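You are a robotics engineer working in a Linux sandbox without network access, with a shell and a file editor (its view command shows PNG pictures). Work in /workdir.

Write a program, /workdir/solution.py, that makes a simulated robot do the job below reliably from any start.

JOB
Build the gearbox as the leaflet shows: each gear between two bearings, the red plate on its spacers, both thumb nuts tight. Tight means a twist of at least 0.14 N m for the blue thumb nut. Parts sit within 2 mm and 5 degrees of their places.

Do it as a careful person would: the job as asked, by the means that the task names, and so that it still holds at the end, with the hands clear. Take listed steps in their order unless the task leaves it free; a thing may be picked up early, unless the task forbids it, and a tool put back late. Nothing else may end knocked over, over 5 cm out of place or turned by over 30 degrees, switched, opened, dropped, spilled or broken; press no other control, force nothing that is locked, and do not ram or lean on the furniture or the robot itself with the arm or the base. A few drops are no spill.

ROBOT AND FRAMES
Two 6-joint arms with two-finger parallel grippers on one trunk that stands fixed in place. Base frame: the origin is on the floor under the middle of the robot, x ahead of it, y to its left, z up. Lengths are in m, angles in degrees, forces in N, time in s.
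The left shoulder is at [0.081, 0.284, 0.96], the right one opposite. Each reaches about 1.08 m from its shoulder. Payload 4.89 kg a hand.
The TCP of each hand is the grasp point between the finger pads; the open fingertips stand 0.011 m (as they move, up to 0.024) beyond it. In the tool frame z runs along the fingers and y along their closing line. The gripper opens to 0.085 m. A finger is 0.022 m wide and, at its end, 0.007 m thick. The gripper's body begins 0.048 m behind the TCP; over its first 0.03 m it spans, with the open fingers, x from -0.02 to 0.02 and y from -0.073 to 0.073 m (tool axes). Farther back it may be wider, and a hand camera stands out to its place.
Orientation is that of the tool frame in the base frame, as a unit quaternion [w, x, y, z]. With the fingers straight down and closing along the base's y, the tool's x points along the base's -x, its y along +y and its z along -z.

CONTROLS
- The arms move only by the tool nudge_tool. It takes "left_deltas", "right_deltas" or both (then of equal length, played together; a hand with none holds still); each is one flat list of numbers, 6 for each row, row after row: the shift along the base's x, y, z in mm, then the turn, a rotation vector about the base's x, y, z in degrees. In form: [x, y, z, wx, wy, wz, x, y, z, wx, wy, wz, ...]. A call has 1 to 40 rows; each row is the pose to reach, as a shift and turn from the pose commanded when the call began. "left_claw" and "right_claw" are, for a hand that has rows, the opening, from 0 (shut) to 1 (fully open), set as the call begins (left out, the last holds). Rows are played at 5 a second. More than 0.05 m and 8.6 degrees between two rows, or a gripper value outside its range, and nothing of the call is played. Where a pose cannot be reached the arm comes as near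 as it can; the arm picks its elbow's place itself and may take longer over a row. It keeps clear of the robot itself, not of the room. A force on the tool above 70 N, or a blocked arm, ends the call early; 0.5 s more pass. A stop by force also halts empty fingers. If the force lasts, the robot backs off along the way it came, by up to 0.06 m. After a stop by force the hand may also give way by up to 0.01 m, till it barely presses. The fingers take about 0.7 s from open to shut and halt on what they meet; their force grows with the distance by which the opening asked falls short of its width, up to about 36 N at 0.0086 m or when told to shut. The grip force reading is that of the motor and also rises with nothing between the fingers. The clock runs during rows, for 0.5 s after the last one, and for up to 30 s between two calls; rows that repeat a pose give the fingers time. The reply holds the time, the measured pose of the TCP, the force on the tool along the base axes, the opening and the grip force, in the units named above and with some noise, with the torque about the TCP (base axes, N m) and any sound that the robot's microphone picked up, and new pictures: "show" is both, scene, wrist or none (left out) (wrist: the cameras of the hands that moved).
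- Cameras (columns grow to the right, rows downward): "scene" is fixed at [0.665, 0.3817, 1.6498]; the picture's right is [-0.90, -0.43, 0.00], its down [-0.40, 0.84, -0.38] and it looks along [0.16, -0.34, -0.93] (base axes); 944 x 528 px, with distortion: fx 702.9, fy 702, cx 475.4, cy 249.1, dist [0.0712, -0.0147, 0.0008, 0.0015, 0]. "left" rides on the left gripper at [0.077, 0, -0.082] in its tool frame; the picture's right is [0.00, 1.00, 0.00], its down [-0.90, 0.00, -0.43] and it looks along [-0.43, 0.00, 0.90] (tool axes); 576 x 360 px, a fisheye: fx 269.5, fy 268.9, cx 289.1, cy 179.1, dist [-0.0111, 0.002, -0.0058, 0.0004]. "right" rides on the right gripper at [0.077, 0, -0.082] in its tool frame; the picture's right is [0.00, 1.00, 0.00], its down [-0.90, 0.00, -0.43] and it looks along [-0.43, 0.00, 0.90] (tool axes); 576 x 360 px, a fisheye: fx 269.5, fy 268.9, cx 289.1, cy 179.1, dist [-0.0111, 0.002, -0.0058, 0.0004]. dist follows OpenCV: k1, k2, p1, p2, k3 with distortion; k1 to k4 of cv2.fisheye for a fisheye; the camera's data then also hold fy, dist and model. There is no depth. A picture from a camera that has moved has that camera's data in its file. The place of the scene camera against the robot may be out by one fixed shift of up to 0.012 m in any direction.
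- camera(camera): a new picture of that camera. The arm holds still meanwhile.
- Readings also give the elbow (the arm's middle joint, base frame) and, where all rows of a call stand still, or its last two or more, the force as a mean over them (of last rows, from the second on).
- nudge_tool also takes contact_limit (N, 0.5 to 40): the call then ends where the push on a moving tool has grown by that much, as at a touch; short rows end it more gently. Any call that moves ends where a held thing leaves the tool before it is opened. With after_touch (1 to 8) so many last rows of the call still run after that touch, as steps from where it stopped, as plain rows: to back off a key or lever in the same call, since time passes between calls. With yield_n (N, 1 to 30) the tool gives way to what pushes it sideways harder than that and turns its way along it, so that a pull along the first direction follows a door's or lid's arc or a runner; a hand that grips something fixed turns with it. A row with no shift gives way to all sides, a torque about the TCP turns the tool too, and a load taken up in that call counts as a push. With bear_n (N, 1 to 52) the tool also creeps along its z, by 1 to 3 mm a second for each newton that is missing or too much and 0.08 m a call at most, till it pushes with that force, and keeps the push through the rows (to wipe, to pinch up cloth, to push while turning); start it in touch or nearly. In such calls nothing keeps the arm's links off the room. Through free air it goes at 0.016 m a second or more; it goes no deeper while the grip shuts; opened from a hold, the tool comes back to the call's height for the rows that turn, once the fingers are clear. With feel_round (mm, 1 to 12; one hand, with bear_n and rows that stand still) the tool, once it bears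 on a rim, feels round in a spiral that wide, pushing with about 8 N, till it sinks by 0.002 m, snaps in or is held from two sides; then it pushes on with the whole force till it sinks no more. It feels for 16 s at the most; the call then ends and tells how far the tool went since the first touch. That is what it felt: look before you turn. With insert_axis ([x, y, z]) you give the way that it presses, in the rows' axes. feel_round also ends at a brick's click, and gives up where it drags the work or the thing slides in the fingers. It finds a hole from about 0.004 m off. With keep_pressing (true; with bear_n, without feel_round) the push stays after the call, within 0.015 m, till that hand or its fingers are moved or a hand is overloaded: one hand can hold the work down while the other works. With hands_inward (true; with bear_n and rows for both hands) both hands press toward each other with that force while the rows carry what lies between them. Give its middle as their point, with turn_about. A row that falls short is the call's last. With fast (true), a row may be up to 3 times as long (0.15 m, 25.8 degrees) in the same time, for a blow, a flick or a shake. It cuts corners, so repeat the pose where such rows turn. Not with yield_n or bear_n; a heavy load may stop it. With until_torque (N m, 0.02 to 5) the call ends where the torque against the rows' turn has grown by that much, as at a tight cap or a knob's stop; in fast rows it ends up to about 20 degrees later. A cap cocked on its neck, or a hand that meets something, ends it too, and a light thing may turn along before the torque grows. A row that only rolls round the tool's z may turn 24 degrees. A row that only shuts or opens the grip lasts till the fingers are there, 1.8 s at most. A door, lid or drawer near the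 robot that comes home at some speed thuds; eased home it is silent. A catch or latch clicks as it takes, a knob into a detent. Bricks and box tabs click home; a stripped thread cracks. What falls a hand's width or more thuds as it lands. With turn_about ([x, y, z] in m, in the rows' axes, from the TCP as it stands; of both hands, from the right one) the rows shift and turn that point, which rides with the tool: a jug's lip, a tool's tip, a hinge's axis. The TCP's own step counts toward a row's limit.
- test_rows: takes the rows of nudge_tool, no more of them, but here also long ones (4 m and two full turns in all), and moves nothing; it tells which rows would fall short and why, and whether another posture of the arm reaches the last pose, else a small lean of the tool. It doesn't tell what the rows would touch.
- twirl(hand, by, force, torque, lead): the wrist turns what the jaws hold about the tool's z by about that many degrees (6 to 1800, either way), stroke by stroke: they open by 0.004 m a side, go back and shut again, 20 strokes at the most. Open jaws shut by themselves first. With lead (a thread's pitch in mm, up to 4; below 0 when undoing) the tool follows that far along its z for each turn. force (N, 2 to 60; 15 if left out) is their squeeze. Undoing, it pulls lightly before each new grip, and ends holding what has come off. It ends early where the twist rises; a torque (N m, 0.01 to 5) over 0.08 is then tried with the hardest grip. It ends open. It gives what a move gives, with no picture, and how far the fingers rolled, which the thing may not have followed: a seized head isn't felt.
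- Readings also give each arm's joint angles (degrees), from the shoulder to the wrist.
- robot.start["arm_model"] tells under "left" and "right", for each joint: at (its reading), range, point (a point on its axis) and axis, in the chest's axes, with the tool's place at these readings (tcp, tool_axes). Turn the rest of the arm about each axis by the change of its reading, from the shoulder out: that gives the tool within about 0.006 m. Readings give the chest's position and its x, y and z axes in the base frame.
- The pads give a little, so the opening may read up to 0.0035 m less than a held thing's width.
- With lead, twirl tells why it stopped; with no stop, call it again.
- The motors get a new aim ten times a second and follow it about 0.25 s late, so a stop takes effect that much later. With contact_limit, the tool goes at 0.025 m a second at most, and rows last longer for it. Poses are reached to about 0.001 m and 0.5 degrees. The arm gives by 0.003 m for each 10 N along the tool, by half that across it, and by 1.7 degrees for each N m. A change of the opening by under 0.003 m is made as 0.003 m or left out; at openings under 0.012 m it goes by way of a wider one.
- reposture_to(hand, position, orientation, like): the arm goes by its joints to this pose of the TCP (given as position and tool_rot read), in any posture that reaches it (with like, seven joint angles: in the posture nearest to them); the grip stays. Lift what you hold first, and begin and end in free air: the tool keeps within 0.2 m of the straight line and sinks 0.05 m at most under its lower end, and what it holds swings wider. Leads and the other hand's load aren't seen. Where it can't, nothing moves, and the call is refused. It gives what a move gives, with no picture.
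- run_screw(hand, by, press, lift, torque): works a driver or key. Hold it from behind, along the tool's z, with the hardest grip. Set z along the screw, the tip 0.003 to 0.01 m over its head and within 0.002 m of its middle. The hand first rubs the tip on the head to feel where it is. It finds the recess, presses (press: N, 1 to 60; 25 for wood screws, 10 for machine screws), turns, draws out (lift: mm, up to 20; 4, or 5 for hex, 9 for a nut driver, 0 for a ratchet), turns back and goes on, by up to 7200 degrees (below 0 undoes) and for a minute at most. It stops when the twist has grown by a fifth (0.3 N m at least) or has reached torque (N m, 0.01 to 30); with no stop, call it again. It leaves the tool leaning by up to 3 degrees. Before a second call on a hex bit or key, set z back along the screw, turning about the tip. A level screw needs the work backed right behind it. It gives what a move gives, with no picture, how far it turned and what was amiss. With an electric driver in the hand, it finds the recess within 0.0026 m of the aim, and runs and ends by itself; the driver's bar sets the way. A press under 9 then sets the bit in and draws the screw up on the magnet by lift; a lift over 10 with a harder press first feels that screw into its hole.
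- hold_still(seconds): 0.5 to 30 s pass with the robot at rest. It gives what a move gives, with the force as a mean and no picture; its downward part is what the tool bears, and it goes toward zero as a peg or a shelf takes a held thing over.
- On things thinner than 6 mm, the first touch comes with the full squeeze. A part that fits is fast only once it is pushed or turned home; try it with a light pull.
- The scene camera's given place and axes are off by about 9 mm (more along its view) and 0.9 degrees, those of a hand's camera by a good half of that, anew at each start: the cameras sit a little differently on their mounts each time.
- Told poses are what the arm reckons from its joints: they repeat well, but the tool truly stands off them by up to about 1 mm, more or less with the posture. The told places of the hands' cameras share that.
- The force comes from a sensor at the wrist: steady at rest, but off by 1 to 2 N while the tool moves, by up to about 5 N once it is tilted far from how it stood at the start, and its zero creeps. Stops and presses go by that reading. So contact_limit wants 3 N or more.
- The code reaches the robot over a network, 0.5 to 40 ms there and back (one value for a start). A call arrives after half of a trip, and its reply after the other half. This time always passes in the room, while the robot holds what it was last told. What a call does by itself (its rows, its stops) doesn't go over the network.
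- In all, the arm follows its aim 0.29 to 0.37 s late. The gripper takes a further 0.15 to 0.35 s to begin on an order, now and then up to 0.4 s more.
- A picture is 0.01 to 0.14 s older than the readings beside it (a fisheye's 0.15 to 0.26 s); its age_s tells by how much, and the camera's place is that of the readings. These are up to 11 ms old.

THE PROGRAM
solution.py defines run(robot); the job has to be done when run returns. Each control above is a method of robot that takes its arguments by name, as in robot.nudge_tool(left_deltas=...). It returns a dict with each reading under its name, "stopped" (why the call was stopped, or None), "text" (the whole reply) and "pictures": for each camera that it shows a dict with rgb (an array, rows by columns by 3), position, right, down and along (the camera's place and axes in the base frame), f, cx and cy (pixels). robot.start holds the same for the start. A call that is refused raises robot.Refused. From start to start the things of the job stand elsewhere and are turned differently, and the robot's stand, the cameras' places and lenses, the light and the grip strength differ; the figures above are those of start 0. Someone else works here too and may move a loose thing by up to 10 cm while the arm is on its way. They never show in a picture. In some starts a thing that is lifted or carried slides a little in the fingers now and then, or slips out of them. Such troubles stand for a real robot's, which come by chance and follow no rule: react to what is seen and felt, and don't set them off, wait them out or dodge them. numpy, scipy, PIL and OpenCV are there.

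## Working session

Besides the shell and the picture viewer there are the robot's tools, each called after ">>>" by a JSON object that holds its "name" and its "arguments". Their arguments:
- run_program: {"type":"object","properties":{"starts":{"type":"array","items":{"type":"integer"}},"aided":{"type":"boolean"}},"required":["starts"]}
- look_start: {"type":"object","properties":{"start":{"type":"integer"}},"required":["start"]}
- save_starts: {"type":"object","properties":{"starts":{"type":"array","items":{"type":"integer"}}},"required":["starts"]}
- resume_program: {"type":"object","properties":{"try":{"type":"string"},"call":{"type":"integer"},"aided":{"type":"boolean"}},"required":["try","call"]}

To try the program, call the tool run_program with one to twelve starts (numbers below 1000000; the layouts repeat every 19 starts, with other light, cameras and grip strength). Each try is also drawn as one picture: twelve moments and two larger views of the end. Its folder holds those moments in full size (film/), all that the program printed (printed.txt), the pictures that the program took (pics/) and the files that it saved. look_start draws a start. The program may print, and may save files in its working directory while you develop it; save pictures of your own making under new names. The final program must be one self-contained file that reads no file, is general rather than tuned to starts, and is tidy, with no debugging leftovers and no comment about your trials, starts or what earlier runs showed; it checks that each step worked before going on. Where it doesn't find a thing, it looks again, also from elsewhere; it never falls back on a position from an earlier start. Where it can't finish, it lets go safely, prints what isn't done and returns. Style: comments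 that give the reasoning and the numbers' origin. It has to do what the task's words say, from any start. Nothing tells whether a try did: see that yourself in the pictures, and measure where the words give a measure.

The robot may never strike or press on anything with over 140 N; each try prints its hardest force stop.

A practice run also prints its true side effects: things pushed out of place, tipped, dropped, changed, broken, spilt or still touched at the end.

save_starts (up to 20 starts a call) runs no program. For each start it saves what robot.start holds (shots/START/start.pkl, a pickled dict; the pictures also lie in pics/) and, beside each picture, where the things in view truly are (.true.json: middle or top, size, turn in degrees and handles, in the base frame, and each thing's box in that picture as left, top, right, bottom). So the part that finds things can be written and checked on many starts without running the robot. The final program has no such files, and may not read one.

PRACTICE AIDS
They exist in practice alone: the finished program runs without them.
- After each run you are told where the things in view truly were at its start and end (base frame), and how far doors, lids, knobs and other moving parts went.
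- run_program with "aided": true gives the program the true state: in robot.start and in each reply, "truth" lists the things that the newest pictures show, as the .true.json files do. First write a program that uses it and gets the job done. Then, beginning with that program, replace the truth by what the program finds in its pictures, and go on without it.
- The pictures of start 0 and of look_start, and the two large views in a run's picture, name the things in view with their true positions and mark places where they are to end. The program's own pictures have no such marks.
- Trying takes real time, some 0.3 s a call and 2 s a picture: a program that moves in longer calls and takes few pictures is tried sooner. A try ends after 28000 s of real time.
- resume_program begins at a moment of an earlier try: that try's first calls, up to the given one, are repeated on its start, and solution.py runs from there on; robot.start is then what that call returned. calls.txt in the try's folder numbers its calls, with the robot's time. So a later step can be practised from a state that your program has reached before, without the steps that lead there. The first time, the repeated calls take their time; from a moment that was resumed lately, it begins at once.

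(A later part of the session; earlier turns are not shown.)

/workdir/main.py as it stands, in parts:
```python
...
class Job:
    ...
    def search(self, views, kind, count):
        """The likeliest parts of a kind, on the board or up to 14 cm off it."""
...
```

>>> {"name": "run_program", "arguments": {"starts": [7,8,9,10,11,12,13,14,15,16,17,18], "aided": true}}

```text
start 7: the program ran to its end; ended at 552 s after 209 calls; force stops 0; side effects: none; picture: runs/029_start7/film.png
truly, at the start (base frame, m): small sealed bearing middle [0.79, 0.225, 0.752], turned -90.0 degrees; small sealed bearing middle [0.777, 0.143, 0.752], turned 63.0 degrees; small gear middle [0.875, 0.225, 0.767], turned -90.0 degrees; small sealed bearing middle [0.727, 0.225, 0.752], turned 108.0 degrees; small sealed bearing middle [0.715, 0.16, 0.752], turned -90.0 degrees; medium gear middle [0.875, 0.155, 0.767], turned -90.0 degrees; large sealed bearing middle [0.79, -0.155, 0.752], turned -90.0 degrees; large sealed bearing middle [0.79, -0.225, 0.752], turned -90.0 degrees; large gear middle [0.866, -0.149, 0.764], turned -145.0 degrees; gearbox top plate middle [0.705, 0.0, 0.76], turned -90.0 degrees; spacer sleeve middle [0.625, 0.089, 0.746], turned 98.0 degrees; spacer sleeve middle [0.953, -0.035, 0.754], turned 86.0 degrees; blue thumb nut middle [0.908, 0.04, 0.755], turned -90.0 degrees; blue thumb nut middle [0.908, -0.04, 0.755], turned -90.0 degrees
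truly, at the end (base frame, m): small sealed bearing middle [0.825, 0.013, 0.786], turned 180.0 degrees; small gear middle [0.826, 0.046, 0.773], turned -180.0 degrees; small sealed bearing middle [0.826, 0.046, 0.786], turned 28.0 degrees; medium gear middle [0.825, 0.013, 0.773], turned -170.0 degrees; large sealed bearing middle [0.825, -0.033, 0.786], turned -1.0 degrees; large gear middle [0.825, -0.033, 0.773], turned -170.0 degrees; gearbox top plate middle [0.826, -0.001, 0.789], turned -90.0 degrees; spacer sleeve middle [0.826, 0.076, 0.77], turned -152.0 degrees; spacer sleeve middle [0.825, -0.077, 0.77], turned 155.0 degrees; blue thumb nut middle [0.908, 0.04, 0.755], turned -90.0 degrees; blue thumb nut middle [0.908, -0.04, 0.755], turned -90.0 degrees; gearbox base plate middle [0.825, 0.0, 0.777], turned -90.0 degrees; gearbox kit board middle [0.79, 0.0, 0.751], turned -90.0 degrees; gearbox leaflet middle [1.089, -0.071, 0.873], turned -90.0 degrees
real 981 s, sim 552 s

start 8: the program ran to its end; ended at 1295 s after 469 calls; force stops 0; side effects: none; picture: runs/029_start8/film.png
truly, at the start (base frame, m): small sealed bearing middle [0.787, 0.256, 0.752], turned -152.0 degrees; small sealed bearing middle [0.792, 0.197, 0.752], turned 83.0 degrees; small gear middle [0.875, 0.275, 0.767], turned -90.0 degrees; small sealed bearing middle [0.715, 0.275, 0.752], turned -90.0 degrees; small sealed bearing middle [0.715, 0.21, 0.752], turned -90.0 degrees; medium gear middle [0.875, 0.205, 0.767], turned -90.0 degrees; large sealed bearing middle [0.79, -0.105, 0.752], turned -90.0 degrees; large sealed bearing middle [0.79, -0.175, 0.752], turned -90.0 degrees; large gear middle [0.875, -0.12, 0.767], turned -90.0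 degrees; gearbox top plate middle [0.705, 0.05, 0.76], turned -90.0 degrees; spacer sleeve middle [0.719, -0.207, 0.762], turned 50.0 degrees; spacer sleeve middle [0.644, -0.241, 0.754], turned -141.0 degrees; blue thumb nut middle [0.89, 0.074, 0.755], turned 5.0 degrees; blue thumb nut middle [0.908, 0.01, 0.755], turned -90.0 degrees; gearbox kit board middle [0.79, 0.05, 0.751], turned -90.0 degrees; gearbox base plate middle [0.825, 0.05, 0.777], turned -90.0 degrees
truly, at the end (base frame, m): small sealed bearing middle [0.825, 0.096, 0.76], turned 117.0 degrees; small sealed bearing middle [0.826, 0.063, 0.786], turned 3.0 degrees; small gear middle [0.825, 0.095, 0.773], turned -180.0 degrees; small sealed bearing middle [0.826, 0.096, 0.786], turned -169.0 degrees; medium gear middle [0.825, 0.063, 0.773], turned -170.0 degrees; large sealed bearing middle [0.825, 0.017, 0.786], turned -150.0 degrees; large gear middle [0.825, 0.017, 0.773], turned -151.0 degrees; gearbox top plate middle [0.768, 0.049, 0.756], turned -88.0 degrees; spacer sleeve middle [0.826, 0.126, 0.77], turned 9.0 degrees; spacer sleeve middle [0.825, -0.026, 0.77], turned 169.0 degrees; blue thumb nut middle [0.89, 0.074, 0.755], turned 5.0 degrees; blue thumb nut middle [0.908, 0.01, 0.755], turned -90.0 degrees
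[63] trouble: the fingers did not close on the small bearing
[100] trouble: the medium gear slid in the fingers
[157] trouble: the large gear slid in the fingers
[278] trouble: let go on purpose
[296] trouble: no red plate was found that can be gripped
[313] trouble: no red plate was found that can be gripped
[330] trouble: no red plate was found that can be gripped
[347] trouble: no red plate was found that can be gripped
[364] trouble: no red plate was found that can be gripped
[381] trouble: no red plate was found that can be gripped
[398] trouble: no red plate was found that can be gripped
[415] trouble: no red plate was found that can be gripped
[432] trouble: no red plate was found that can be gripped
[449] trouble: no red plate was found that can be gripped
[466] trouble: no red plate was found that can be gripped
[466] giving up: it failed too often
[469] not done: place red plate, place thumb nut, place thumb nut, tighten thumb nut, tighten thumb nut
real 1985 s, sim 1295 s

start 9: the program ran to its end; ended at 701 s after 261 calls; force stops 0; side effects: none; picture: runs/029_start9/film.png
truly, at the start (base frame, m): small sealed bearing middle [0.79, 0.175, 0.752], turned -90.0 degrees; small sealed bearing middle [0.78, 0.1, 0.752], turned 5.0 degrees; small gear middle [0.861, 0.173, 0.764], turned 71.0 degrees; small sealed bearing middle [0.715, 0.175, 0.752], turned -90.0 degrees; small sealed bearing middle [0.724, 0.094, 0.752], turned 56.0 degrees; medium gear middle [0.875, 0.105, 0.767], turned -90.0 degrees; large sealed bearing middle [0.79, -0.205, 0.752], turned -90.0 degrees; large sealed bearing middle [0.79, -0.275, 0.752], turned -90.0 degrees; large gear middle [0.857, -0.208, 0.764], turned -36.0 degrees; gearbox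 top plate middle [0.705, -0.05, 0.76], turned -90.0 degrees; spacer sleeve middle [0.893, -0.046, 0.762], turned 129.0 degrees; spacer sleeve middle [0.629, -0.204, 0.754], turned -125.0 degrees; blue thumb nut middle [0.908, -0.01, 0.755], turned -90.0 degrees; blue thumb nut middle [0.908, -0.09, 0.755], turned -90.0 degrees; gearbox kit board middle [0.79, -0.05, 0.751], turned -90.0 degrees; gearbox base plate middle [0.825, -0.05, 0.777], turned -90.0 degrees
truly, at the end (base frame, m): small sealed bearing middle [0.825, -0.004, 0.786], turned -171.0 degrees; small sealed bearing middle [0.825, -0.004, 0.76], turned 65.0 degrees; small gear middle [0.824, -0.004, 0.773], turned -18.0 degrees; small sealed bearing middle [0.824, -0.036, 0.786], turned -30.0 degrees; medium gear middle [0.825, -0.036, 0.773], turned -171.0 degrees; large sealed bearing middle [0.825, -0.083, 0.786], turned -11.0 degrees; large gear middle [0.825, -0.083, 0.773], turned 65.0 degrees; gearbox top plate middle [0.825, -0.049, 0.789], turned -90.0 degrees; spacer sleeve middle [0.825, 0.026, 0.77], turned -171.0 degrees; blue thumb nut middle [0.908, -0.01, 0.755], turned -90.0 degrees; blue thumb nut middle [0.908, -0.09, 0.755], turned -90.0 degrees; gearbox base plate middle [0.825, -0.05, 0.777], turned -90.0 degrees; gearbox kit board middle [0.79, -0.05, 0.751], turned -90.0 degrees; gearbox leaflet middle [1.103, -0.088, 0.873], turned -102.0 degrees
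[194] trouble: let go on purpose
[218] trouble: the fingers did not close on the red plate
real 1201 s, sim 701 s

start 10: the program ran to its end; ended at 705 s after 262 calls; force stops 0; side effects: none; picture: runs/029_start10/film.png
truly, at the start (base frame, m): small sealed bearing middle [0.79, 0.225, 0.752], turned -90.0 degrees; small sealed bearing middle [0.796, 0.147, 0.752], turned -118.0 degrees; small gear middle [0.875, 0.225, 0.767], turned -90.0 degrees; small sealed bearing middle [0.713, 0.207, 0.752], turned -23.0 degrees; small sealed bearing middle [0.715, 0.16, 0.752], turned -90.0 degrees; medium gear middle [0.877, 0.172, 0.764], turned -77.0 degrees; large sealed bearing middle [0.79, -0.155, 0.752], turned -90.0 degrees; large sealed bearing middle [0.79, -0.225, 0.752], turned -90.0 degrees; large gear middle [0.875, -0.17, 0.767], turned -90.0 degrees; gearbox top plate middle [0.705, 0.0, 0.76], turned -90.0 degrees; spacer sleeve middle [0.905, 0.118, 0.762], turned -32.0 degrees; spacer sleeve middle [0.65, -0.054, 0.762], turned 34.0 degrees; blue thumb nut middle [0.894, 0.026, 0.755], turned -72.0 degrees; blue thumb nut middle [0.911, -0.025, 0.755], turned 139.0 degrees
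truly, at the end (base frame, m): small sealed bearing middle [0.825, 0.046, 0.786], turned -179.0 degrees; small gear middle [0.826, 0.047, 0.773], turned 180.0 degrees; small sealed bearing middle [0.826, 0.013, 0.786], turned 17.0 degrees; medium gear middle [0.826, 0.013, 0.773], turned 123.0 degrees; large sealed bearing middle [0.826, -0.033, 0.786], turned 0.0 degrees; large gear middle [0.826, -0.033, 0.773], turned -10.0 degrees; gearbox top plate middle [0.825, 0.001, 0.789], turned -90.0 degrees; spacer sleeve middle [0.826, 0.076, 0.77], turned -112.0 degrees; blue thumb nut middle [0.894, 0.026, 0.755], turned -72.0 degrees; blue thumb nut middle [0.911, -0.025, 0.755], turned 139.0 degrees; gearbox base plate middle [0.826, 0.0, 0.777], turned -90.0 degrees; gearbox kit board middle [0.79, 0.0, 0.751], turned -90.0 degrees; gearbox leaflet middle [1.079, 0.098, 0.873], turned -83.0 degrees
[66] trouble: the left hand did not get there: stopped in row 5 (left hand): the held thing left the tool; the commanded pose is now the measured one
[155] trouble: the fingers did not close on the small bearing
[257] trouble: let go on purpose
real 1136 s, sim 705 s

start 11: the program ran to its end; ended at 531 s after 205 calls; force stops 0; side effects: none; picture: runs/029_start11/film.png
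truly, at the start (base frame, m): small sealed bearing middle [0.84, 0.275, 0.752], turned -90.0 degrees; small sealed bearing middle [0.84, 0.21, 0.752], turned -90.0 degrees; small gear middle [0.916, 0.257, 0.764], turned 171.0 degrees; small sealed bearing middle [0.765, 0.275, 0.752], turned -90.0 degrees; small sealed bearing middle [0.765, 0.21, 0.752], turned -90.0 degrees; medium gear middle [0.925, 0.205, 0.767], turned -90.0 degrees; large sealed bearing middle [0.84, -0.105, 0.752], turned -90.0 degrees; large sealed bearing middle [0.84, -0.175, 0.752], turned -90.0 degrees; large gear middle [0.925, -0.12, 0.767], turned -90.0 degrees; gearbox top plate middle [0.755, 0.05, 0.76], turned -90.0 degrees; spacer sleeve middle [0.756, -0.074, 0.762], turned -150.0 degrees; spacer sleeve middle [0.702, -0.244, 0.754], turned -48.0 degrees; blue thumb nut middle [0.941, 0.104, 0.755], turned 106.0 degrees; blue thumb nut middle [0.958, 0.01, 0.755], turned -90.0 degrees; gearbox kit board middle [0.84, 0.05, 0.751], turned -90.0 degrees
truly, at the end (base frame, m): small sealed bearing middle [0.875, 0.096, 0.786], turned -169.0 degrees; small gear middle [0.876, 0.096, 0.773], turned 50.0 degrees; small sealed bearing middle [0.875, 0.064, 0.786], turned -166.0 degrees; medium gear middle [0.875, 0.064, 0.773], turned -150.0 degrees; large sealed bearing middle [0.875, 0.017, 0.786], turned -23.0 degrees; large gear middle [0.875, 0.017, 0.773], turned -21.0 degrees; gearbox top plate middle [0.875, 0.05, 0.789], turned -90.0 degrees; spacer sleeve middle [0.876, 0.126, 0.77], turned -97.0 degrees; blue thumb nut middle [0.941, 0.104, 0.755], turned 106.0 degrees; blue thumb nut middle [0.958, 0.01, 0.755], turned -90.0 degrees; gearbox base plate middle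 [0.875, 0.05, 0.777], turned -90.0 degrees; gearbox kit board middle [0.84, 0.05, 0.751], turned -90.0 degrees; gearbox leaflet middle [1.172, 0.162, 0.873], turned -97.0 degrees
real 882 s, sim 531 s

start 12: the program ran to its end; ended at 545 s after 202 calls; force stops 0; side effects: none; picture: runs/029_start12/film.png
truly, at the start (base frame, m): small sealed bearing middle [0.796, 0.216, 0.752], turned -36.0 degrees; small sealed bearing middle [0.79, 0.16, 0.752], turned -90.0 degrees; small gear middle [0.89, 0.208, 0.764], turned 99.0 degrees; small sealed bearing middle [0.714, 0.208, 0.752], turned 8.0 degrees; small sealed bearing middle [0.696, 0.164, 0.752], turned -70.0 degrees; medium gear middle [0.875, 0.155, 0.767], turned -90.0 degrees; large sealed bearing middle [0.79, -0.155, 0.752], turned -90.0 degrees; large sealed bearing middle [0.79, -0.225, 0.752], turned -90.0 degrees; large gear middle [0.875, -0.17, 0.767], turned -90.0 degrees; gearbox top plate middle [0.705, 0.0, 0.76], turned -90.0 degrees; spacer sleeve middle [0.953, -0.056, 0.754], turned 30.0 degrees; spacer sleeve middle [0.717, -0.293, 0.754], turned 131.0 degrees; blue thumb nut middle [0.927, 0.045, 0.755], turned 17.0 degrees; blue thumb nut middle [0.909, -0.053, 0.755], turned -3.0 degrees; gearbox kit board middle [0.79, 0.0, 0.751], turned -90.0 degrees; gearbox base plate middle [0.825, 0.0, 0.777], turned -90.0 degrees
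truly, at the end (base frame, m): small sealed bearing middle [0.825, 0.046, 0.786], turned -115.0 degrees; small gear middle [0.825, 0.046, 0.773], turned 59.0 degrees; small sealed bearing middle [0.825, 0.013, 0.786], turned -68.0 degrees; medium gear middle [0.825, 0.013, 0.773], turned 160.0 degrees; large sealed bearing middle [0.825, -0.033, 0.786], turned 0.0 degrees; large gear middle [0.825, -0.033, 0.773], turned -10.0 degrees; gearbox top plate middle [0.825, 0.0, 0.789], turned -90.0 degrees; spacer sleeve middle [0.826, 0.076, 0.77], turned 110.0 degrees; spacer sleeve middle [0.825, -0.076, 0.77], turned -138.0 degrees; blue thumb nut middle [0.927, 0.045, 0.755], turned 17.0 degrees; blue thumb nut middle [0.909, -0.053, 0.755], turned -3.0 degrees; gearbox base plate middle [0.825, 0.0, 0.777], turned -90.0 degrees; gearbox kit board middle [0.79, 0.0, 0.751], turned -90.0 degrees; gearbox leaflet middle [1.121, 0.008, 0.873], turned -100.0 degrees
[197] trouble: let go on purpose
real 894 s, sim 545 s

start 13: the program ran to its end; ended at 833 s after 296 calls; force stops 0; side effects: none; picture: runs/029_start13/film.png
truly, at the start (base frame, m): small sealed bearing middle [0.79, 0.325, 0.752], turned -90.0 degrees; small sealed bearing middle [0.79, 0.26, 0.752], turned -90.0 degrees; small gear middle [0.894, 0.341, 0.764], turned 124.0 degrees; small sealed bearing middle [0.715, 0.325, 0.752], turned -90.0 degrees; small sealed bearing middle [0.715, 0.26, 0.752], turned -90.0 degrees; medium gear middle [0.882, 0.272, 0.764], turned 56.0 degrees; large sealed bearing middle [0.804, -0.074, 0.752], turned -4.0 degrees; large sealed bearing middle [0.79, -0.125, 0.752], turned -90.0 degrees; large gear middle [0.875, -0.07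, 0.767], turned -90.0 degrees; gearbox top plate middle [0.705, 0.1, 0.76], turned -90.0 degrees; spacer sleeve middle [0.747, -0.093, 0.762], turned -69.0 degrees; spacer sleeve middle [0.904, -0.019, 0.762], turned -24.0 degrees; blue thumb nut middle [0.893, 0.157, 0.755], turned -173.0 degrees; blue thumb nut middle [0.908, 0.06, 0.755], turned -90.0 degrees; gearbox kit board middle [0.79, 0.1, 0.751], turned -90.0 degrees; gearbox base plate middle [0.825, 0.1, 0.777], turned -90.0 degrees
truly, at the end (base frame, m): small gear middle [0.826, 0.146, 0.773], turned 5.0 degrees; small sealed bearing middle [0.825, 0.146, 0.786], turned -180.0 degrees; small sealed bearing middle [0.826, 0.113, 0.786], turned -169.0 degrees; medium gear middle [0.825, 0.113, 0.773], turned -94.0 degrees; large sealed bearing middle [0.825, 0.067, 0.786], turned -10.0 degrees; large gear middle [0.825, 0.068, 0.773], turned -10.0 degrees; gearbox top plate middle [0.825, 0.1, 0.789], turned -90.0 degrees; spacer sleeve middle [0.825, 0.024, 0.77], turned -128.0 degrees; blue thumb nut middle [0.893, 0.157, 0.755], turned -173.0 degrees; blue thumb nut middle [0.908, 0.06, 0.755], turned -90.0 degrees; gearbox base plate middle [0.825, 0.1, 0.777], turned -90.0 degrees; gearbox kit board middle [0.79, 0.1, 0.751], turned -90.0 degrees; gearbox leaflet middle [1.079, 0.06, 0.873], turned -86.0 degrees
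[52] trouble: the left arm was stopped: stopped in row 4 (left hand): the held thing left the tool; the commanded pose is now the measured one
[79] trouble: the left arm was stopped: stopped in row 15 (left hand): the held thing left the tool; the commanded pose is now the measured one
[117] trouble: the fingers did not close on the small bearing
[138] trouble: the fingers did not close on the small bearing
real 1339 s, sim 833 s

start 14: the program ran to its end; ended at 654 s after 238 calls; force stops 0; side effects: none; picture: runs/029_start14/film.png
truly, at the start (base frame, m): small sealed bearing middle [0.84, 0.275, 0.752], turned -90.0 degrees; small sealed bearing middle [0.84, 0.21, 0.752], turned -90.0 degrees; small gear middle [0.925, 0.275, 0.767], turned -90.0 degrees; small sealed bearing middle [0.765, 0.275, 0.752], turned -90.0 degrees; small sealed bearing middle [0.765, 0.21, 0.752], turned -90.0 degrees; medium gear middle [0.925, 0.205, 0.767], turned -90.0 degrees; large sealed bearing middle [0.84, -0.105, 0.752], turned -90.0 degrees; large sealed bearing middle [0.84, -0.163, 0.752], turned -148.0 degrees; large gear middle [0.925, -0.12, 0.767], turned -90.0 degrees; gearbox top plate middle [0.755, 0.05, 0.76], turned -90.0 degrees; spacer sleeve middle [0.938, -0.211, 0.762], turned 136.0 degrees; spacer sleeve middle [0.972, -0.058, 0.762], turned 6.0 degrees; blue thumb nut middle [0.958, 0.09, 0.755], turned -90.0 degrees; blue thumb nut middle [0.958, 0.01, 0.755], turned -90.0 degrees; gearbox kit board middle [0.84, 0.05, 0.751], turned -90.0 degrees
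truly, at the end (base frame, m): small sealed bearing middle [0.875, 0.096, 0.786], turned -169.0 degrees; small gear middle [0.875, 0.096, 0.773], turned -179.0 degrees; small sealed bearing middle [0.875, 0.063, 0.786], turned -170.0 degrees; medium gear middle [0.875, 0.064, 0.773], turned -170.0 degrees; large sealed bearing middle [0.875, 0.017, 0.786], turned -20.0 degrees; large gear middle [0.875, 0.017, 0.773], turned -19.0 degrees; gearbox top plate middle [0.875, 0.05, 0.789], turned -90.0 degrees; spacer sleeve middle [0.876, 0.127, 0.77], turned 156.0 degrees; blue thumb nut middle [0.958, 0.09, 0.755], turned -90.0 degrees; blue thumb nut middle [0.958, 0.01, 0.755], turned -90.0 degrees; gearbox base plate middle [0.875, 0.05, 0.777], turned -90.0 degrees; gearbox kit board middle [0.84, 0.05, 0.751], turned -90.0 degrees; gearbox leaflet middle [1.16, 0.168, 0.873], turned -84.0 degrees
[179] trouble: the spacer slid in the fingers
real 1084 s, sim 654 s

start 15: the program ran to its end; ended at 579 s after 226 calls; force stops 0; side effects: none; picture: runs/029_start15/film.png
truly, at the start (base frame, m): small sealed bearing middle [0.805, 0.335, 0.752], turned 29.0 degrees; small sealed bearing middle [0.794, 0.278, 0.752], turned -104.0 degrees; small gear middle [0.875, 0.325, 0.767], turned -90.0 degrees; small sealed bearing middle [0.715, 0.325, 0.752], turned -90.0 degrees; small sealed bearing middle [0.715, 0.26, 0.752], turned -90.0 degrees; medium gear middle [0.875, 0.255, 0.767], turned -90.0 degrees; large sealed bearing middle [0.79, -0.055, 0.752], turned -90.0 degrees; large sealed bearing middle [0.79, -0.125, 0.752], turned -90.0 degrees; large gear middle [0.908, -0.074, 0.764], turned 7.0 degrees; gearbox top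 plate middle [0.705, 0.1, 0.76], turned -90.0 degrees; spacer sleeve middle [0.626, -0.111, 0.754], turned -49.0 degrees; spacer sleeve middle [0.659, -0.026, 0.762], turned -34.0 degrees; blue thumb nut middle [0.908, 0.14, 0.755], turned -90.0 degrees; blue thumb nut middle [0.908, 0.06, 0.755], turned -90.0 degrees; gearbox kit board middle [0.79, 0.1, 0.751], turned -90.0 degrees
truly, at the end (base frame, m): small sealed bearing middle [0.825, 0.146, 0.786], turned -61.0 degrees; small gear middle [0.825, 0.146, 0.773], turned 179.0 degrees; small sealed bearing middle [0.825, 0.113, 0.786], turned 179.0 degrees; medium gear middle [0.825, 0.113, 0.773], turned -180.0 degrees; large sealed bearing middle [0.825, 0.067, 0.786], turned -11.0 degrees; large gear middle [0.825, 0.067, 0.773], turned 87.0 degrees; gearbox top plate middle [0.825, 0.1, 0.789], turned -90.0 degrees; spacer sleeve middle [0.825, 0.024, 0.77], turned -112.0 degrees; blue thumb nut middle [0.908, 0.14, 0.755], turned -90.0 degrees; blue thumb nut middle [0.908, 0.06, 0.755], turned -90.0 degrees; gearbox base plate middle [0.825, 0.1, 0.777], turned -90.0 degrees; gearbox kit board middle [0.79, 0.1, 0.751], turned -90.0 degrees; gearbox leaflet middle [1.108, 0.058, 0.873], turned -79.0 degrees
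[193] trouble: let go on purpose
[221] trouble: let go on purpose
real 1001 s, sim 579 s

start 16: the program ran to its end; ended at 605 s after 231 calls; force stops 0; side effects: none; picture: runs/029_start16/film.png
truly, at the start (base frame, m): small sealed bearing middle [0.79, 0.225, 0.752], turned -90.0 degrees; small sealed bearing middle [0.79, 0.16, 0.752], turned -90.0 degrees; small gear middle [0.875, 0.225, 0.767], turned -90.0 degrees; small sealed bearing middle [0.715, 0.225, 0.752], turned -90.0 degrees; small sealed bearing middle [0.735, 0.149, 0.752], turned 156.0 degrees; medium gear middle [0.859, 0.162, 0.764], turned 1.0 degrees; large sealed bearing middle [0.79, -0.155, 0.752], turned -90.0 degrees; large sealed bearing middle [0.773, -0.215, 0.752], turned 17.0 degrees; large gear middle [0.875, -0.17, 0.767], turned -90.0 degrees; gearbox top plate middle [0.705, 0.0, 0.76], turned -90.0 degrees; spacer sleeve middle [0.927, -0.077, 0.762], turned 173.0 degrees; spacer sleeve middle [0.866, -0.231, 0.762], turned -178.0 degrees; blue thumb nut middle [0.908, 0.04, 0.755], turned -90.0 degrees; blue thumb nut middle [0.908, -0.04, 0.755], turned -90.0 degrees; gearbox kit board middle [0.79, 0.0, 0.751], turned -90.0 degrees; gearbox base plate middle [0.825, 0.0, 0.777], turned -90.0 degrees
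truly, at the end (base frame, m): small sealed bearing middle [0.826, 0.013, 0.786], turned -179.0 degrees; small sealed bearing middle [0.826, 0.046, 0.76], turned -168.0 degrees; small gear middle [0.826, 0.046, 0.773], turned -180.0 degrees; small sealed bearing middle [0.826, 0.046, 0.786], turned -170.0 degrees; small sealed bearing middle [0.826, 0.013, 0.76], turned -144.0 degrees; medium gear middle [0.826, 0.013, 0.773], turned -79.0 degrees; large sealed bearing middle [0.825, -0.033, 0.786], turned 97.0 degrees; large gear middle [0.825, -0.033, 0.773], turned -20.0 degrees; gearbox top plate middle [0.826, 0.0, 0.789], turned -90.0 degrees; spacer sleeve middle [0.826, 0.076, 0.77], turned -108.0 degrees; blue thumb nut middle [0.908, 0.04, 0.755], turned -90.0 degrees; blue thumb nut middle [0.908, -0.04, 0.755], turned -90.0 degrees; gearbox base plate middle [0.825, 0.0, 0.777], turned -90.0 degrees; gearbox kit board middle [0.79, 0.0, 0.751], turned -90.0 degrees; gearbox leaflet middle [1.11, 0.033, 0.873], turned -101.0 degrees
[199] trouble: let go on purpose
real 974 s, sim 605 s

start 17: the program ran to its end; ended at 588 s after 220 calls; force stops 0; side effects: none; picture: runs/029_start17/film.png
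truly, at the start (base frame, m): small sealed bearing middle [0.79, 0.125, 0.752], turned -90.0 degrees; small sealed bearing middle [0.777, 0.061, 0.752], turned -123.0 degrees; small gear middle [0.875, 0.125, 0.767], turned -90.0 degrees; small sealed bearing middle [0.715, 0.125, 0.752], turned -90.0 degrees; small sealed bearing middle [0.73, 0.042, 0.752], turned -150.0 degrees; medium gear middle [0.876, 0.036, 0.764], turned 125.0 degrees; large sealed bearing middle [0.787, -0.268, 0.752], turned -152.0 degrees; large sealed bearing middle [0.79, -0.325, 0.752], turned -90.0 degrees; large gear middle [0.875, -0.27, 0.767], turned -90.0 degrees; gearbox top plate middle [0.705, -0.1, 0.76], turned -90.0 degrees; spacer sleeve middle [0.66, -0.282, 0.762], turned 104.0 degrees; spacer sleeve middle [0.704, -0.22, 0.762], turned -39.0 degrees; blue thumb nut middle [0.901, -0.043, 0.755], turned 51.0 degrees; blue thumb nut middle [0.908, -0.14, 0.755], turned -90.0 degrees; gearbox kit board middle [0.79, -0.1, 0.751], turned -90.0 degrees; gearbox base plate middle [0.825, -0.1, 0.777], turned -90.0 degrees
truly, at the end (base frame, m): small sealed bearing middle [0.825, -0.054, 0.786], turned -170.0 degrees; small sealed bearing middle [0.825, -0.087, 0.786], turned -53.0 degrees; small gear middle [0.826, -0.054, 0.773], turned -169.0 degrees; medium gear middle [0.825, -0.087, 0.773], turned 155.0 degrees; large sealed bearing middle [0.825, -0.134, 0.786], turned -37.0 degrees; large gear middle [0.825, -0.134, 0.773], turned 0.0 degrees; gearbox top plate middle [0.825, -0.1, 0.789], turned -90.0 degrees; blue thumb nut middle [0.901, -0.043, 0.755], turned 51.0 degrees; blue thumb nut middle [0.908, -0.14, 0.755], turned -90.0 degrees; gearbox base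 plate middle [0.825, -0.1, 0.777], turned -90.0 degrees; gearbox kit board middle [0.79, -0.1, 0.751], turned -90.0 degrees; gearbox leaflet middle [1.125, -0.133, 0.873], turned -101.0 degrees
[38] trouble: the fingers did not close on the large bearing
[215] trouble: let go on purpose
real 996 s, sim 588 s

start 18: the program ran to its end; ended at 543 s after 200 calls; force stops 0; side effects: none; picture: runs/029_start18/film.png
truly, at the start (base frame, m): small sealed bearing middle [0.79, 0.275, 0.752], turned -90.0 degrees; small sealed bearing middle [0.79, 0.223, 0.752], turned 54.0 degrees; small gear middle [0.897, 0.302, 0.761], turned -31.0 degrees; small sealed bearing middle [0.715, 0.275, 0.752], turned -90.0 degrees; small sealed bearing middle [0.715, 0.21, 0.752], turned -90.0 degrees; medium gear middle [0.875, 0.205, 0.767], turned -90.0 degrees; large sealed bearing middle [0.79, -0.105, 0.752], turned -90.0 degrees; large sealed bearing middle [0.79, -0.175, 0.752], turned -90.0 degrees; large gear middle [0.897, -0.132, 0.764], turned -170.0 degrees; gearbox top plate middle [0.705, 0.05, 0.76], turned -90.0 degrees; spacer sleeve middle [0.653, -0.082, 0.762], turned 165.0 degrees; spacer sleeve middle [0.912, -0.061, 0.762], turned -135.0 degrees; blue thumb nut middle [0.908, 0.09, 0.755], turned -90.0 degrees; blue thumb nut middle [0.895, 0.026, 0.755], turned -87.0 degrees; gearbox kit board middle [0.79, 0.05, 0.751], turned -90.0 degrees; gearbox base plate middle [0.825, 0.05, 0.777], turned -90.0 degrees
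truly, at the end (base frame, m): small sealed bearing middle [0.826, 0.096, 0.786], turned -37.0 degrees; small gear middle [0.826, 0.096, 0.773], turned -33.0 degrees; small sealed bearing middle [0.825, 0.063, 0.786], turned -170.0 degrees; medium gear middle [0.826, 0.063, 0.773], turned -170.0 degrees; large sealed bearing middle [0.826, 0.017, 0.786], turned -11.0 degrees; large gear middle [0.826, 0.018, 0.773], turned -67.0 degrees; gearbox top plate middle [0.826, 0.05, 0.789], turned -90.0 degrees; spacer sleeve middle [0.826, -0.025, 0.77], turned 109.0 degrees; spacer sleeve middle [0.826, 0.126, 0.77], turned -67.0 degrees; blue thumb nut middle [0.908, 0.09, 0.755], turned -90.0 degrees; blue thumb nut middle [0.895, 0.026, 0.755], turned -87.0 degrees; gearbox base plate middle [0.826, 0.05, 0.777], turned -90.0 degrees; gearbox kit board middle [0.79, 0.05, 0.751], turned -90.0 degrees; gearbox leaflet middle [1.094, 0.158, 0.873], turned -93.0 degrees
real 941 s, sim 543 s
```

```bash
cd /workdir; for s in 8 9 10 13 17; do echo "== $s"; grep -n -B6 -A3 "did not close" runs/029_start$s/events.txt | cut -c1-260; done
```

```text
== 8
15-53 162  held [-0.1  0.  -0.1] -0.7 q 1.02/1.02 err [-0.3  0.7 -0.5] tilt 1
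16-53 162  base [-0.2  -0.27] [825.02  50.85] yaw 0.22 
17-55 168  feel 0.2 lat [ 0.3 -0.2] [0.5, 0.0, 1.5] 
18-58 172  base [-0.02 -0.04] [825.    50.81] yaw 0.04 
19-58 172 home small bearing 12.9 4 True err [-1.   0.7 -0.5] tilt 0
20-60 178 inspect left small bearing [786.6 256.9 751.5] tilt 0.0 moved [-0.   0.3 -0.3] err [-0.4  0.9 -0.5] tilt 0
21:63 185 PRINT trouble: the fingers did not close on the small bearing
22-78 215 survey rp [705  51 764] 0; sg [875 276 768] 0; lb [ 790 -104  752] 0; tn [908  11 757] 0; tn [890  75 757] 0; sb [792 198 751] 0; sb [689 258 751] 0; sb [715 211 751] 0; lg [ 875 -119  766] 0; s [ 719 -206  762] 0; s [ 644 -240  757] 0; mg [875 205 7
23-81 242 inspect left small bearing [688.3 257.7 751.5] tilt 0.0 moved [-0.3 -0.3  0.4] err [-0.7  0.7 -0.5] tilt 0
24-85 250 pick left grip 23 lean 0 cost 0.2 True gap 0.022
== 9
84-193 516 LETGO red plate [725. -50. 832.]
85-194 518 PRINT trouble: let go on purpose
86-199 527 home red plate 0 37 False err [-0.3 -0.2 15.9] tilt 0
87-212 555 survey rp [737 -51 764] 0; tn [908 -90 756] 0; tn [908 -10 757] 0
88-213 567  base [0.45 0.12] [825.1  -50.11] yaw -0.14 
89-215 574 inspect left red plate [738.9 -49.9 763.7] tilt 21.5 moved [ 1.7  0.7 -0.7] err [1.9 0.1 3.7] tilt 20
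90:218 583 PRINT trouble: the fingers did not close on the red plate
91-222 592 home red plate 0 37 False err [ 0.1 -0.1 15.9] tilt 0
92-235 620 survey rp [739 -50 764] 0; tn [907 -89 757] 0; tn [907 -10 758] 0
93-236 632  base [-0.15  0.33] [824.95 -49.77] yaw 0.55 
== 10
56-143 413  held [-0.6 -0.  -0.5] 0.6 q 0.98/0.81 err [ 0.  -0.6  0.1] tilt 0
57-143 413  base [ 0.28 -0.16] [826.03  -0.34] yaw -0.31 
58-146 419  feel 0.1 lat [-0.1 -0.3] [0.4, -0.4, 0.6] NO TOUCH
59-149 424  base [-0.23  0.01] [825.79  -0.32] yaw -0.18 
60-149 424 home large bearing -32.5 30 True err [-0.3 -0.8  0.2] tilt 0
61-152 434 inspect left small bearing [713.5 206.7 752.2] tilt 0.0 moved [0.8 0.1 0.1] err [ 0.5 -0.3  0.2] tilt 0
62:155 441 PRINT trouble: the fingers did not close on the small bearing
63-170 471 survey rp [706   0 764] 0; tn [895  26 757] 0; tn [912 -25 756] 0; sb [742 117 752] 0; sb [790 225 753] 0; s [906 118 762] 0; s [651 -55 761] 0
64-172 488 inspect right small bearing [741.6 116.5 752.2] tilt 0.0 moved [-0.1 -0.3  0.5] err [ 0.6 -0.5  0.2] tilt 0
65-176 497 pick right grip 30 lean 0 cost 1.2 True gap 0.0215
== 13
29-106 319  held [-0.3 -0.  -0.2] 1.5 q 0.96/0.88 err [ 0.7 -0.7  0.5] tilt 179
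30-106 319  base [ 0.24 -0.26] [826.04  99.65] yaw 0.02 
31-109 326  feel 0.3 lat [-0.6 -0.2] [0.2, 0.5, 1.4] NO TOUCH
32-112 331  base [-0.34  0.21] [825.69  99.87] yaw -0.05 
33-112 331 home small bearing 12.9 4 True err [ 0.7 -0.2  0.8] tilt 180
34-114 337 inspect left small bearing [715.8 259.8 752.8] tilt 0.0 moved [0.  0.1 0.1] err [ 0.8 -0.2  0.8] tilt 0
35:117 344 PRINT trouble: the fingers did not close on the small bearing
36-132 373 survey rp [706 100 765] 0; sg [895 341 765] 0; lb [ 790 -125  752] 0; tn [909  60 758] 0; tn [894 157 758] 0; sb [774 200 753] 0; sb [716 325 753] 0; sb [791 325 753] 0; lg [876 -70 767] 0; s [747 -93 763] 0; s [904 -19 763] 0; mg [883 272 765] 0
37-135 405 inspect left small bearing [790.8 325.1 752.8] tilt 0.0 moved [ 0.2  0.2 -0.1] err [0.8 0.1 0.8] tilt 0
38:138 412 PRINT trouble: the fingers did not close on the small bearing
39-153 444 survey rp [706 100 766] 0; sg [895 341 765] 0; lb [ 791 -125  752] 0; tn [909  60 758] 0; tn [894 157 758] 0; sb [774 200 753] 0; sb [716 325 752] 0; sb [791 324 753] 0; lg [876 -70 767] 0; s [905 -19 763] 0; s [748 -93 763] 0; mg [883 272 765] 0
40-156 476 inspect left small bearing [790.9 324.5 752.8] tilt 0.0 moved [-0.1  0.2  0. ] err [0.9 0.5 0.8] tilt 0
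41-160 484 pick left grip 35 lean 0 cost 0.2 True gap 0.0221
== 17
1-9 30  feel 0.4 lat [-0.2  0.4] [-0.2, 0.1, 0.6] 
2-10 31 cal right [824.89 -99.61 756.2 ] yaw -0.02 [ 78.9  -0.6 -82.5]
3-19 60  feel -1.0 lat [-0.1  0.2] [0.3, 0.1, 1.5] NO TOUCH
4-20 61 cal left [824.99 -98.95 755.31] yaw 0.36 [ 74.8  -3.8 -85.9]
5-33 89 survey rp [705 -99 765] 0; sg [875 125 768] 0; lb [ 787 -267  752] 0; lb [ 790 -324  751] 0; tn [ 908 -140  757] 0; tn [901 -43 756] 0; sb [730  42 752] 0; sb [714 125 752] 0; sb [777  61 752] 0; sb [789 125 752] 0; lg [ 875 -270  768] 0; s [ 704 -219 
6-35 121 inspect right large bearing [ 786.8 -267.7  752.2] tilt 0.0 moved [-0.1 -0.3 -0.3] err [-0.2  0.3  0.2] tilt 0
7:38 127 PRINT trouble: the fingers did not close on the large bearing
8-53 157 survey rp [ 704 -100  765] 0; sg [875 126 767] 0; lb [ 789 -325  753] 0; lb [ 860 -321  753] 0; tn [ 908 -139  757] 0; tn [902 -42 755] 0; sb [777  61 752] 0; sb [790 125 752] 0; sb [714 125 752] 0; sb [729  42 752] 0; lg [ 875 -269  767] 0; s [ 660 -
9-56 185 inspect right large bearing [ 790.  -324.6  752.2] tilt 0.0 moved [ 0.5 -0.  -0.4] err [-0.   0.4  0.2] tilt 0
10-60 192 pick right grip 44 lean 0 cost 0.2 True gap 0.0279
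```

View /workdir/runs/029_start8/film.png

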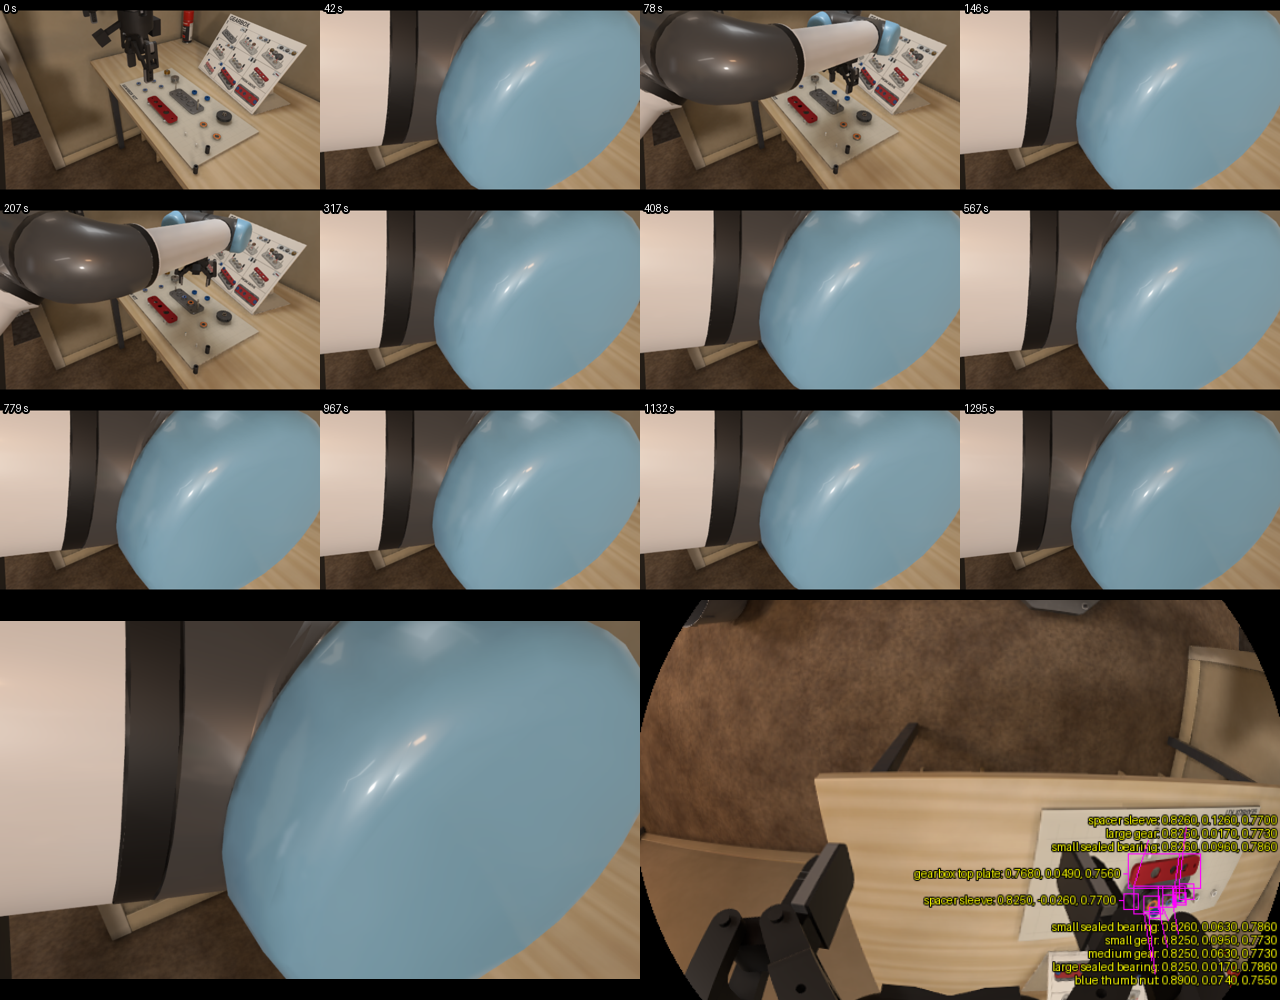

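```bash
cd /workdir && sed -n '134,141p' runs/029_start13/calls.txt | cut -c1-420; echo; sed -n '214,221p' runs/029_start9/calls.txt | cut -c1-420; ls runs/029_start13; sed -n '86,110p' runs/029_start9/events.txt | cut -c1-200;  grep -A12 LETGO runs/029_start8/events.txt | cut -c1-200
```

```text
134 401.5 s nudge_tool
135 405.1 s nudge_tool
136 406.8 s nudge_tool
137 410.4 s nudge_tool
138 412.3 s nudge_tool
139 414.4 s nudge_tool
140 415.5 s nudge_tool
141 418.6 s nudge_tool

214 570.6 s nudge_tool
215 574.2 s nudge_tool
216 577.8 s nudge_tool
217 581.4 s nudge_tool
218 583.3 s nudge_tool
219 585.7 s nudge_tool
220 586.7 s nudge_tool
221 588.6 s nudge_tool
calls.txt
events.txt
film
film.png
log.pkl
pics
printed.txt
solution.py
199 527 home red plate 0 37 False err [-0.3 -0.2 15.9] tilt 0
212 555 survey rp [737 -51 764] 0; tn [908 -90 756] 0; tn [908 -10 757] 0
213 567  base [0.45 0.12] [825.1  -50.11] yaw -0.14 
215 574 inspect left red plate [738.9 -49.9 763.7] tilt 21.5 moved [ 1.7  0.7 -0.7] err [1.9 0.1 3.7] tilt 20
218 583 PRINT trouble: the fingers did not close on the red plate
222 592 home red plate 0 37 False err [ 0.1 -0.1 15.9] tilt 0
235 620 survey rp [739 -50 764] 0; tn [907 -89 757] 0; tn [907 -10 758] 0
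236 632  base [-0.15  0.33] [824.95 -49.77] yaw 0.55 
238 639 inspect right red plate [740.2 -50.7 762.2] tilt 21.5 moved [ 0.8 -0.6 -1.7] err [1.2 0.3 2.2] tilt 19
242 650 pick right grip 39 lean 0 cost 0.4 False gap 0.0445
245 666  feel 4.8 lat [-0.3  0.6] [0.5, -0.2, -0.4] 
248 670  base [-0.16 -0.08] [824.79 -49.85] yaw 0.69 
250 677 inspect right red plate [703.7 -48.9 763.5] tilt 0.0 moved [-1.1  0.3 -1.4] err [0.7 0.1 3.5] tilt 0
254 686 pick right grip 39 lean 0 cost 0.4 True gap 0.0442
255 688  held [-0.6 -0.  -0.5] 0.3 q 1.10/1.03 err [-0.2 -0.1  3.2] tilt 0
258 697  feel -1.1 lat [ 0.4 -0.6] [1.2, -1.4, -1.5] NO TOUCH
261 701  base [0.1  0.35] [824.89 -49.5 ] yaw 0.82 
261 701 home red plate 0 37 True err [-0.1 -0.5  3.9] tilt 0
277 768 LETGO red plate [765.  51. 832.]
278 770 PRINT trouble: let go on purpose
283 779 home red plate 0 37 False err [ 0.   0.6 15.5] tilt 0
296 807 survey rp [768  50 760] 0; tn [908  11 756] 0; tn [890  75 756] 0
296 807 PRINT trouble: no red plate was found that can be gripped
300 828 home red plate 0 37 False err [ 0.   0.6 15.5] tilt 0
313 855 survey rp [768  50 761] 0; tn [890  75 756] 0; tn [907  11 757] 0
313 855 PRINT trouble: no red plate was found that can be gripped
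317 875 home red plate 0 37 False err [ 0.   0.6 15.5] tilt 0
330 902 survey rp [767  50 761] 0; tn [908  11 756] 0; tn [890  75 756] 0
330 902 PRINT trouble: no red plate was found that can be gripped
334 923 home red plate 0 37 False err [ 0.   0.6 15.5] tilt 0
347 950 survey rp [768  50 761] 0; tn [908  11 757] 0; tn [890  75 757] 0
```

```bash
cd /workdir && sed -n '1,28p' runs/029_start13/events.txt | cut -c1-230; echo; grep -B5 -A6 "held thing left" runs/029_start10/events.txt | cut -c1-230 | head -30
```

```text
9 26  feel -0.3 lat [-0.1  0.1] [-0.1, 0.1, 0.4] NO TOUCH
10 27 cal right [825.52 100.   756.8 ] yaw 0.00 [ 82.2  -1.1 -88.8]
18 52  feel -0.3 lat [-0.   0.1] [-0.1, 0.8, 0.2] NO TOUCH
19 53 cal left [825.41  99.92 756.4 ] yaw -0.01 [ 77.8  -0.  -85.4]
32 83 survey rp [706 100 765] 0; sg [895 341 765] 0; lb [ 791 -125  752] 0; lb [805 -74 753] 0; tn [909  60 758] 0; tn [894 157 758] 0; sb [716 325 752] 0; sb [716 260 752] 0; sb [791 260 752] 0; sb [791 325 753] 0; lg [876 -70 76
35 117 inspect left large bearing [804.5 -74.5 752.8] tilt 0.0 moved [ 0.  -0.3  0. ] err [ 0.5 -0.5  0.8] tilt 0
39 125 pick left grip 35 lean 0 cost 0.2 True gap 0.0272
40 129  held [-0.3 -0.  -0.2] 1.0 q 0.91/0.83 err [0.8 0.3 0.6] tilt 0
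40 129  base [ 0.48 -0.51] [826.    99.49] yaw -0.09 
42 135  feel 0.4 lat [0.1 0.2] [-0.3, 0.7, 0.9] 
45 140  base [-0.31  0.31] [825.69  99.81] yaw 0.07 
45 140 home large bearing -32.5 4 True err [0.7 0.3 0.8] tilt 0
47 146 inspect left small bearing [790.6 260.1 752.8] tilt 0.0 moved [-0.2  0.3  0.5] err [0.6 0.1 0.8] tilt 0
51 154 pick left grip 35 lean 0 cost 0.2 True gap 0.0221
52 155   call left ['stopped in row 4 (left hand): the held thing left the tool; the commanded pose is now the measured one'] [0.7911 0.2577 0.8511] 
52 155 PRINT trouble: the left arm was stopped: stopped in row 4 (left hand): the held thing left the tool; the commanded pose is now the measured one
56 161  base [0.25 0.19] [825.94 100.  ] yaw 0.01 
58 166 home small bearing 12.9 4 False err [ 0.9 45.9  0.8] tilt 0
71 196 survey rp [706 100 766] 0; sg [895 341 765] 0; lb [ 791 -125  752] 0; tn [909  60 758] 0; tn [894 157 758] 0; sb [791 260 753] 0; sb [791 325 753] 0; sb [716 260 752] 0; sb [716 325 752] 0; lg [876 -70 767] 0; s [905 -19 76
74 226 inspect left small bearing [791.4 260.2 752.8] tilt 0.0 moved [-0.1  0.2  0.1] err [1.4 0.2 0.8] tilt 0
78 234 pick left grip 35 lean 0 cost 0.2 True gap 0.0218
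79 238   call left ['stopped in row 15 (left hand): the held thing left the tool; the commanded pose is now the measured one'] [0.8252 0.1155 0.8499] 
79 238 PRINT trouble: the left arm was stopped: stopped in row 15 (left hand): the held thing left the tool; the commanded pose is now the measured one
83 245  base [-0.14 -0.09] [825.8   99.91] yaw 0.07 
85 250 home small bearing 12.9 4 False err [-21.2 -26.2  -1.2] tilt 166
98 278 survey rp [706 100 766] 0; sg [895 341 765] 0; lb [ 791 -125  752] 0; tn [908  60 758] 0; tn [894 157 758] 0; sb [716 260 753] 0; sb [716 325 753] 0; sb [791 325 753] 0; sb [848 139 764] 12; lg [876 -70 767] 0; s [904 -19 7
101 308 inspect left small bearing [848.1 138.8 763.1] tilt 12.4 moved [ 0.1  0.1 -0.5] err [ 1.1 -0.2  1.1] tilt 166
105 315 pick left grip 35 lean 0 cost 0.2 True gap 0.0221

53 169  base [-0.03 -0.38] [825.56  -0.33] yaw 0.41 
56 176  feel 0.3 lat [ 0.3 -0.3] [0.7, 0.5, 0.9] NO TOUCH
59 181  base [0.06 0.22] [825.62  -0.11] yaw -0.14 
59 181 home small bearing 12.9 4 True err [ 0.7 -0.2  0.2] tilt 0
62 192 inspect left small bearing [796.3 146.9 752.2] tilt 0.0 moved [ 0.2 -0.2  0.5] err [ 0.3 -0.1  0.2] tilt 0
66 200   call left ['stopped in row 5 (left hand): the held thing left the tool; the commanded pose is now the measured one'] [0.7963 0.1462 0.7922] 
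66 200 PRINT trouble: the left hand did not get there: stopped in row 5 (left hand): the held thing left the tool; the commanded pose is now the measured one
69 205  base [-0.33 -0.13] [825.29  -0.24] yaw -0.01 
71 210 home small bearing 45.75 4 False err [ 0.3 32.5  0.2] tilt 0
84 240 survey rp [705   0 764] 0; sg [875 225 767] 0; lb [ 790 -226  753] 0; tn [912 -26 757] 0; tn [895  25 757] 0; sb [790 225 752] 0; sb [713 207 752] 0; sb [796 146 752] 0; lg [ 875 -171  767] 0; s [650 -54 762] 0; s [905 118 
87 272 inspect left small bearing [796.  146.4 752.2] tilt 0.0 moved [0.4 0.1 0.6] err [ 0.  -0.6  0.2] tilt 0
91 280 pick left grip 30 lean 0 cost 0.2 True gap 0.0211
92 284  held [-0.5 -0.  -0.3] -1.0 q 0.89/0.81 err [ 0.5 -0.3  0.4] tilt 1
```

```bash
cd /workdir && cat > t_slips.py <<'EOF'
import glob,re,sys,collections
C=collections.defaultdict(lambda:collections.Counter());rows=[]
for f in sorted(sum((glob.glob(f'runs/{p}_start*/events.txt') for p in sys.argv[1:]),[])):
    cur=None;placed=0
    for l in open(f):
        if ' home ' in l and ' True' in l: placed+=1
        m=re.search(r'inspect (\w+) ([a-z ]+) \[.*?err \[(.*?)\]',l)
        if m: cur=[m[2]+(' L' if 'bearing' in m[2] and placed<3 else ''),float(m[3].split()[2])];C[cur[0]]['n']+=1
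        elif 'PRINT trouble' in l and cur:
            k='left' if 'left the tool' in l or 'slipped' in l else 'slid' if 'slid' in l else 'notclose' if 'not close' in l else 'notin' if 'not go in' in l else 'other'
            if 'purpose' not in l:
                C[cur[0]][k]+=1
                if k=='left': rows.append((f[5:-11],cur))
            cur=None
for k,v in C.items(): print(k,dict(v))
print(rows)
EOF
python3 t_slips.py 013 022 024 026 029; python3 t_slips.py 027
```

```text
large bearing L {'n': 60, 'other': 1, 'notclose': 2, 'left': 1}
small bearing L {'n': 137, 'notclose': 12, 'other': 1, 'notin': 1, 'left': 9}
medium gear {'n': 64, 'left': 1, 'notclose': 4, 'other': 1, 'slid': 1}
small gear {'n': 61, 'left': 3, 'other': 1, 'slid': 1}
large gear {'n': 53, 'left': 1, 'slid': 1}
large bearing {'n': 54, 'left': 1, 'notclose': 1, 'other': 1}
small bearing {'n': 108, 'notclose': 2, 'left': 2, 'notin': 1, 'other': 2}
spacer {'n': 102, 'notin': 2, 'left': 2, 'slid': 2}
red plate {'n': 51, 'notclose': 1}
thumb nut {'n': 74, 'other': 5, 'slid': 1, 'left': 1, 'notclose': 1}
[('013_start10', ['small gear', -0.0]), ('022_start16', ['spacer', -0.1]), ('022_start6', ['small bearing L', -0.0]), ('022_start6', ['small bearing L', -0.2]), ('024_start19', ['small bearing L', 1.0]), ('024_start19', ['small gear', 1.0]), ('024_start20', ['medium gear', -0.5]), ('024_start22', ['small bearing', 0.2]), ('024_start28', ['small bearing L', -0.0]), ('024_start28', ['large bearing', -0.0]), ('024_start28', ['thumb nut', 2.0]), ('024_start6', ['small bearing', 0.1]), ('026_start10', ['small bearing L', 0.2]), ('026_start11', ['small bearing L', -0.6]), ('026_start4', ['large gear', -0.7]), ('026_start6', ['small gear', -0.1]), ('026_start6', ['spacer', 0.2]), ('026_start8', ['large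 bearing L', -0.5]), ('029_start10', ['small bearing L', 0.2]), ('029_start13', ['small bearing L', 0.8]), ('029_start13', ['small bearing L', 0.8])]
large bearing L {'n': 16, 'left': 1, 'notclose': 1}
small bearing L {'n': 44, 'notclose': 12, 'left': 3}
medium gear {'n': 19, 'left': 2, 'notclose': 1}
small gear {'n': 16}
large gear {'n': 20}
large bearing {'n': 22, 'left': 2, 'other': 1}
small bearing {'n': 36, 'left': 1}
spacer {'n': 30, 'other': 5}
red plate {'n': 13, 'notin': 1, 'left': 1}
thumb nut {'n': 32, 'notclose': 1, 'slid': 1, 'other': 1}
[('027_start10', ['large bearing L', 0.2]), ('027_start11', ['small bearing L', -0.7]), ('027_start2', ['small bearing L', 0.2]), ('027_start2', ['small bearing L', 0.2]), ('027_start4', ['medium gear', -0.8]), ('027_start8', ['medium gear', 0.5]), ('027_start8', ['large bearing', -0.4]), ('027_start8', ['large bearing', -0.4]), ('027_start8', ['red plate', 4.3]), ('027_start9', ['small bearing', 0.2])]
```

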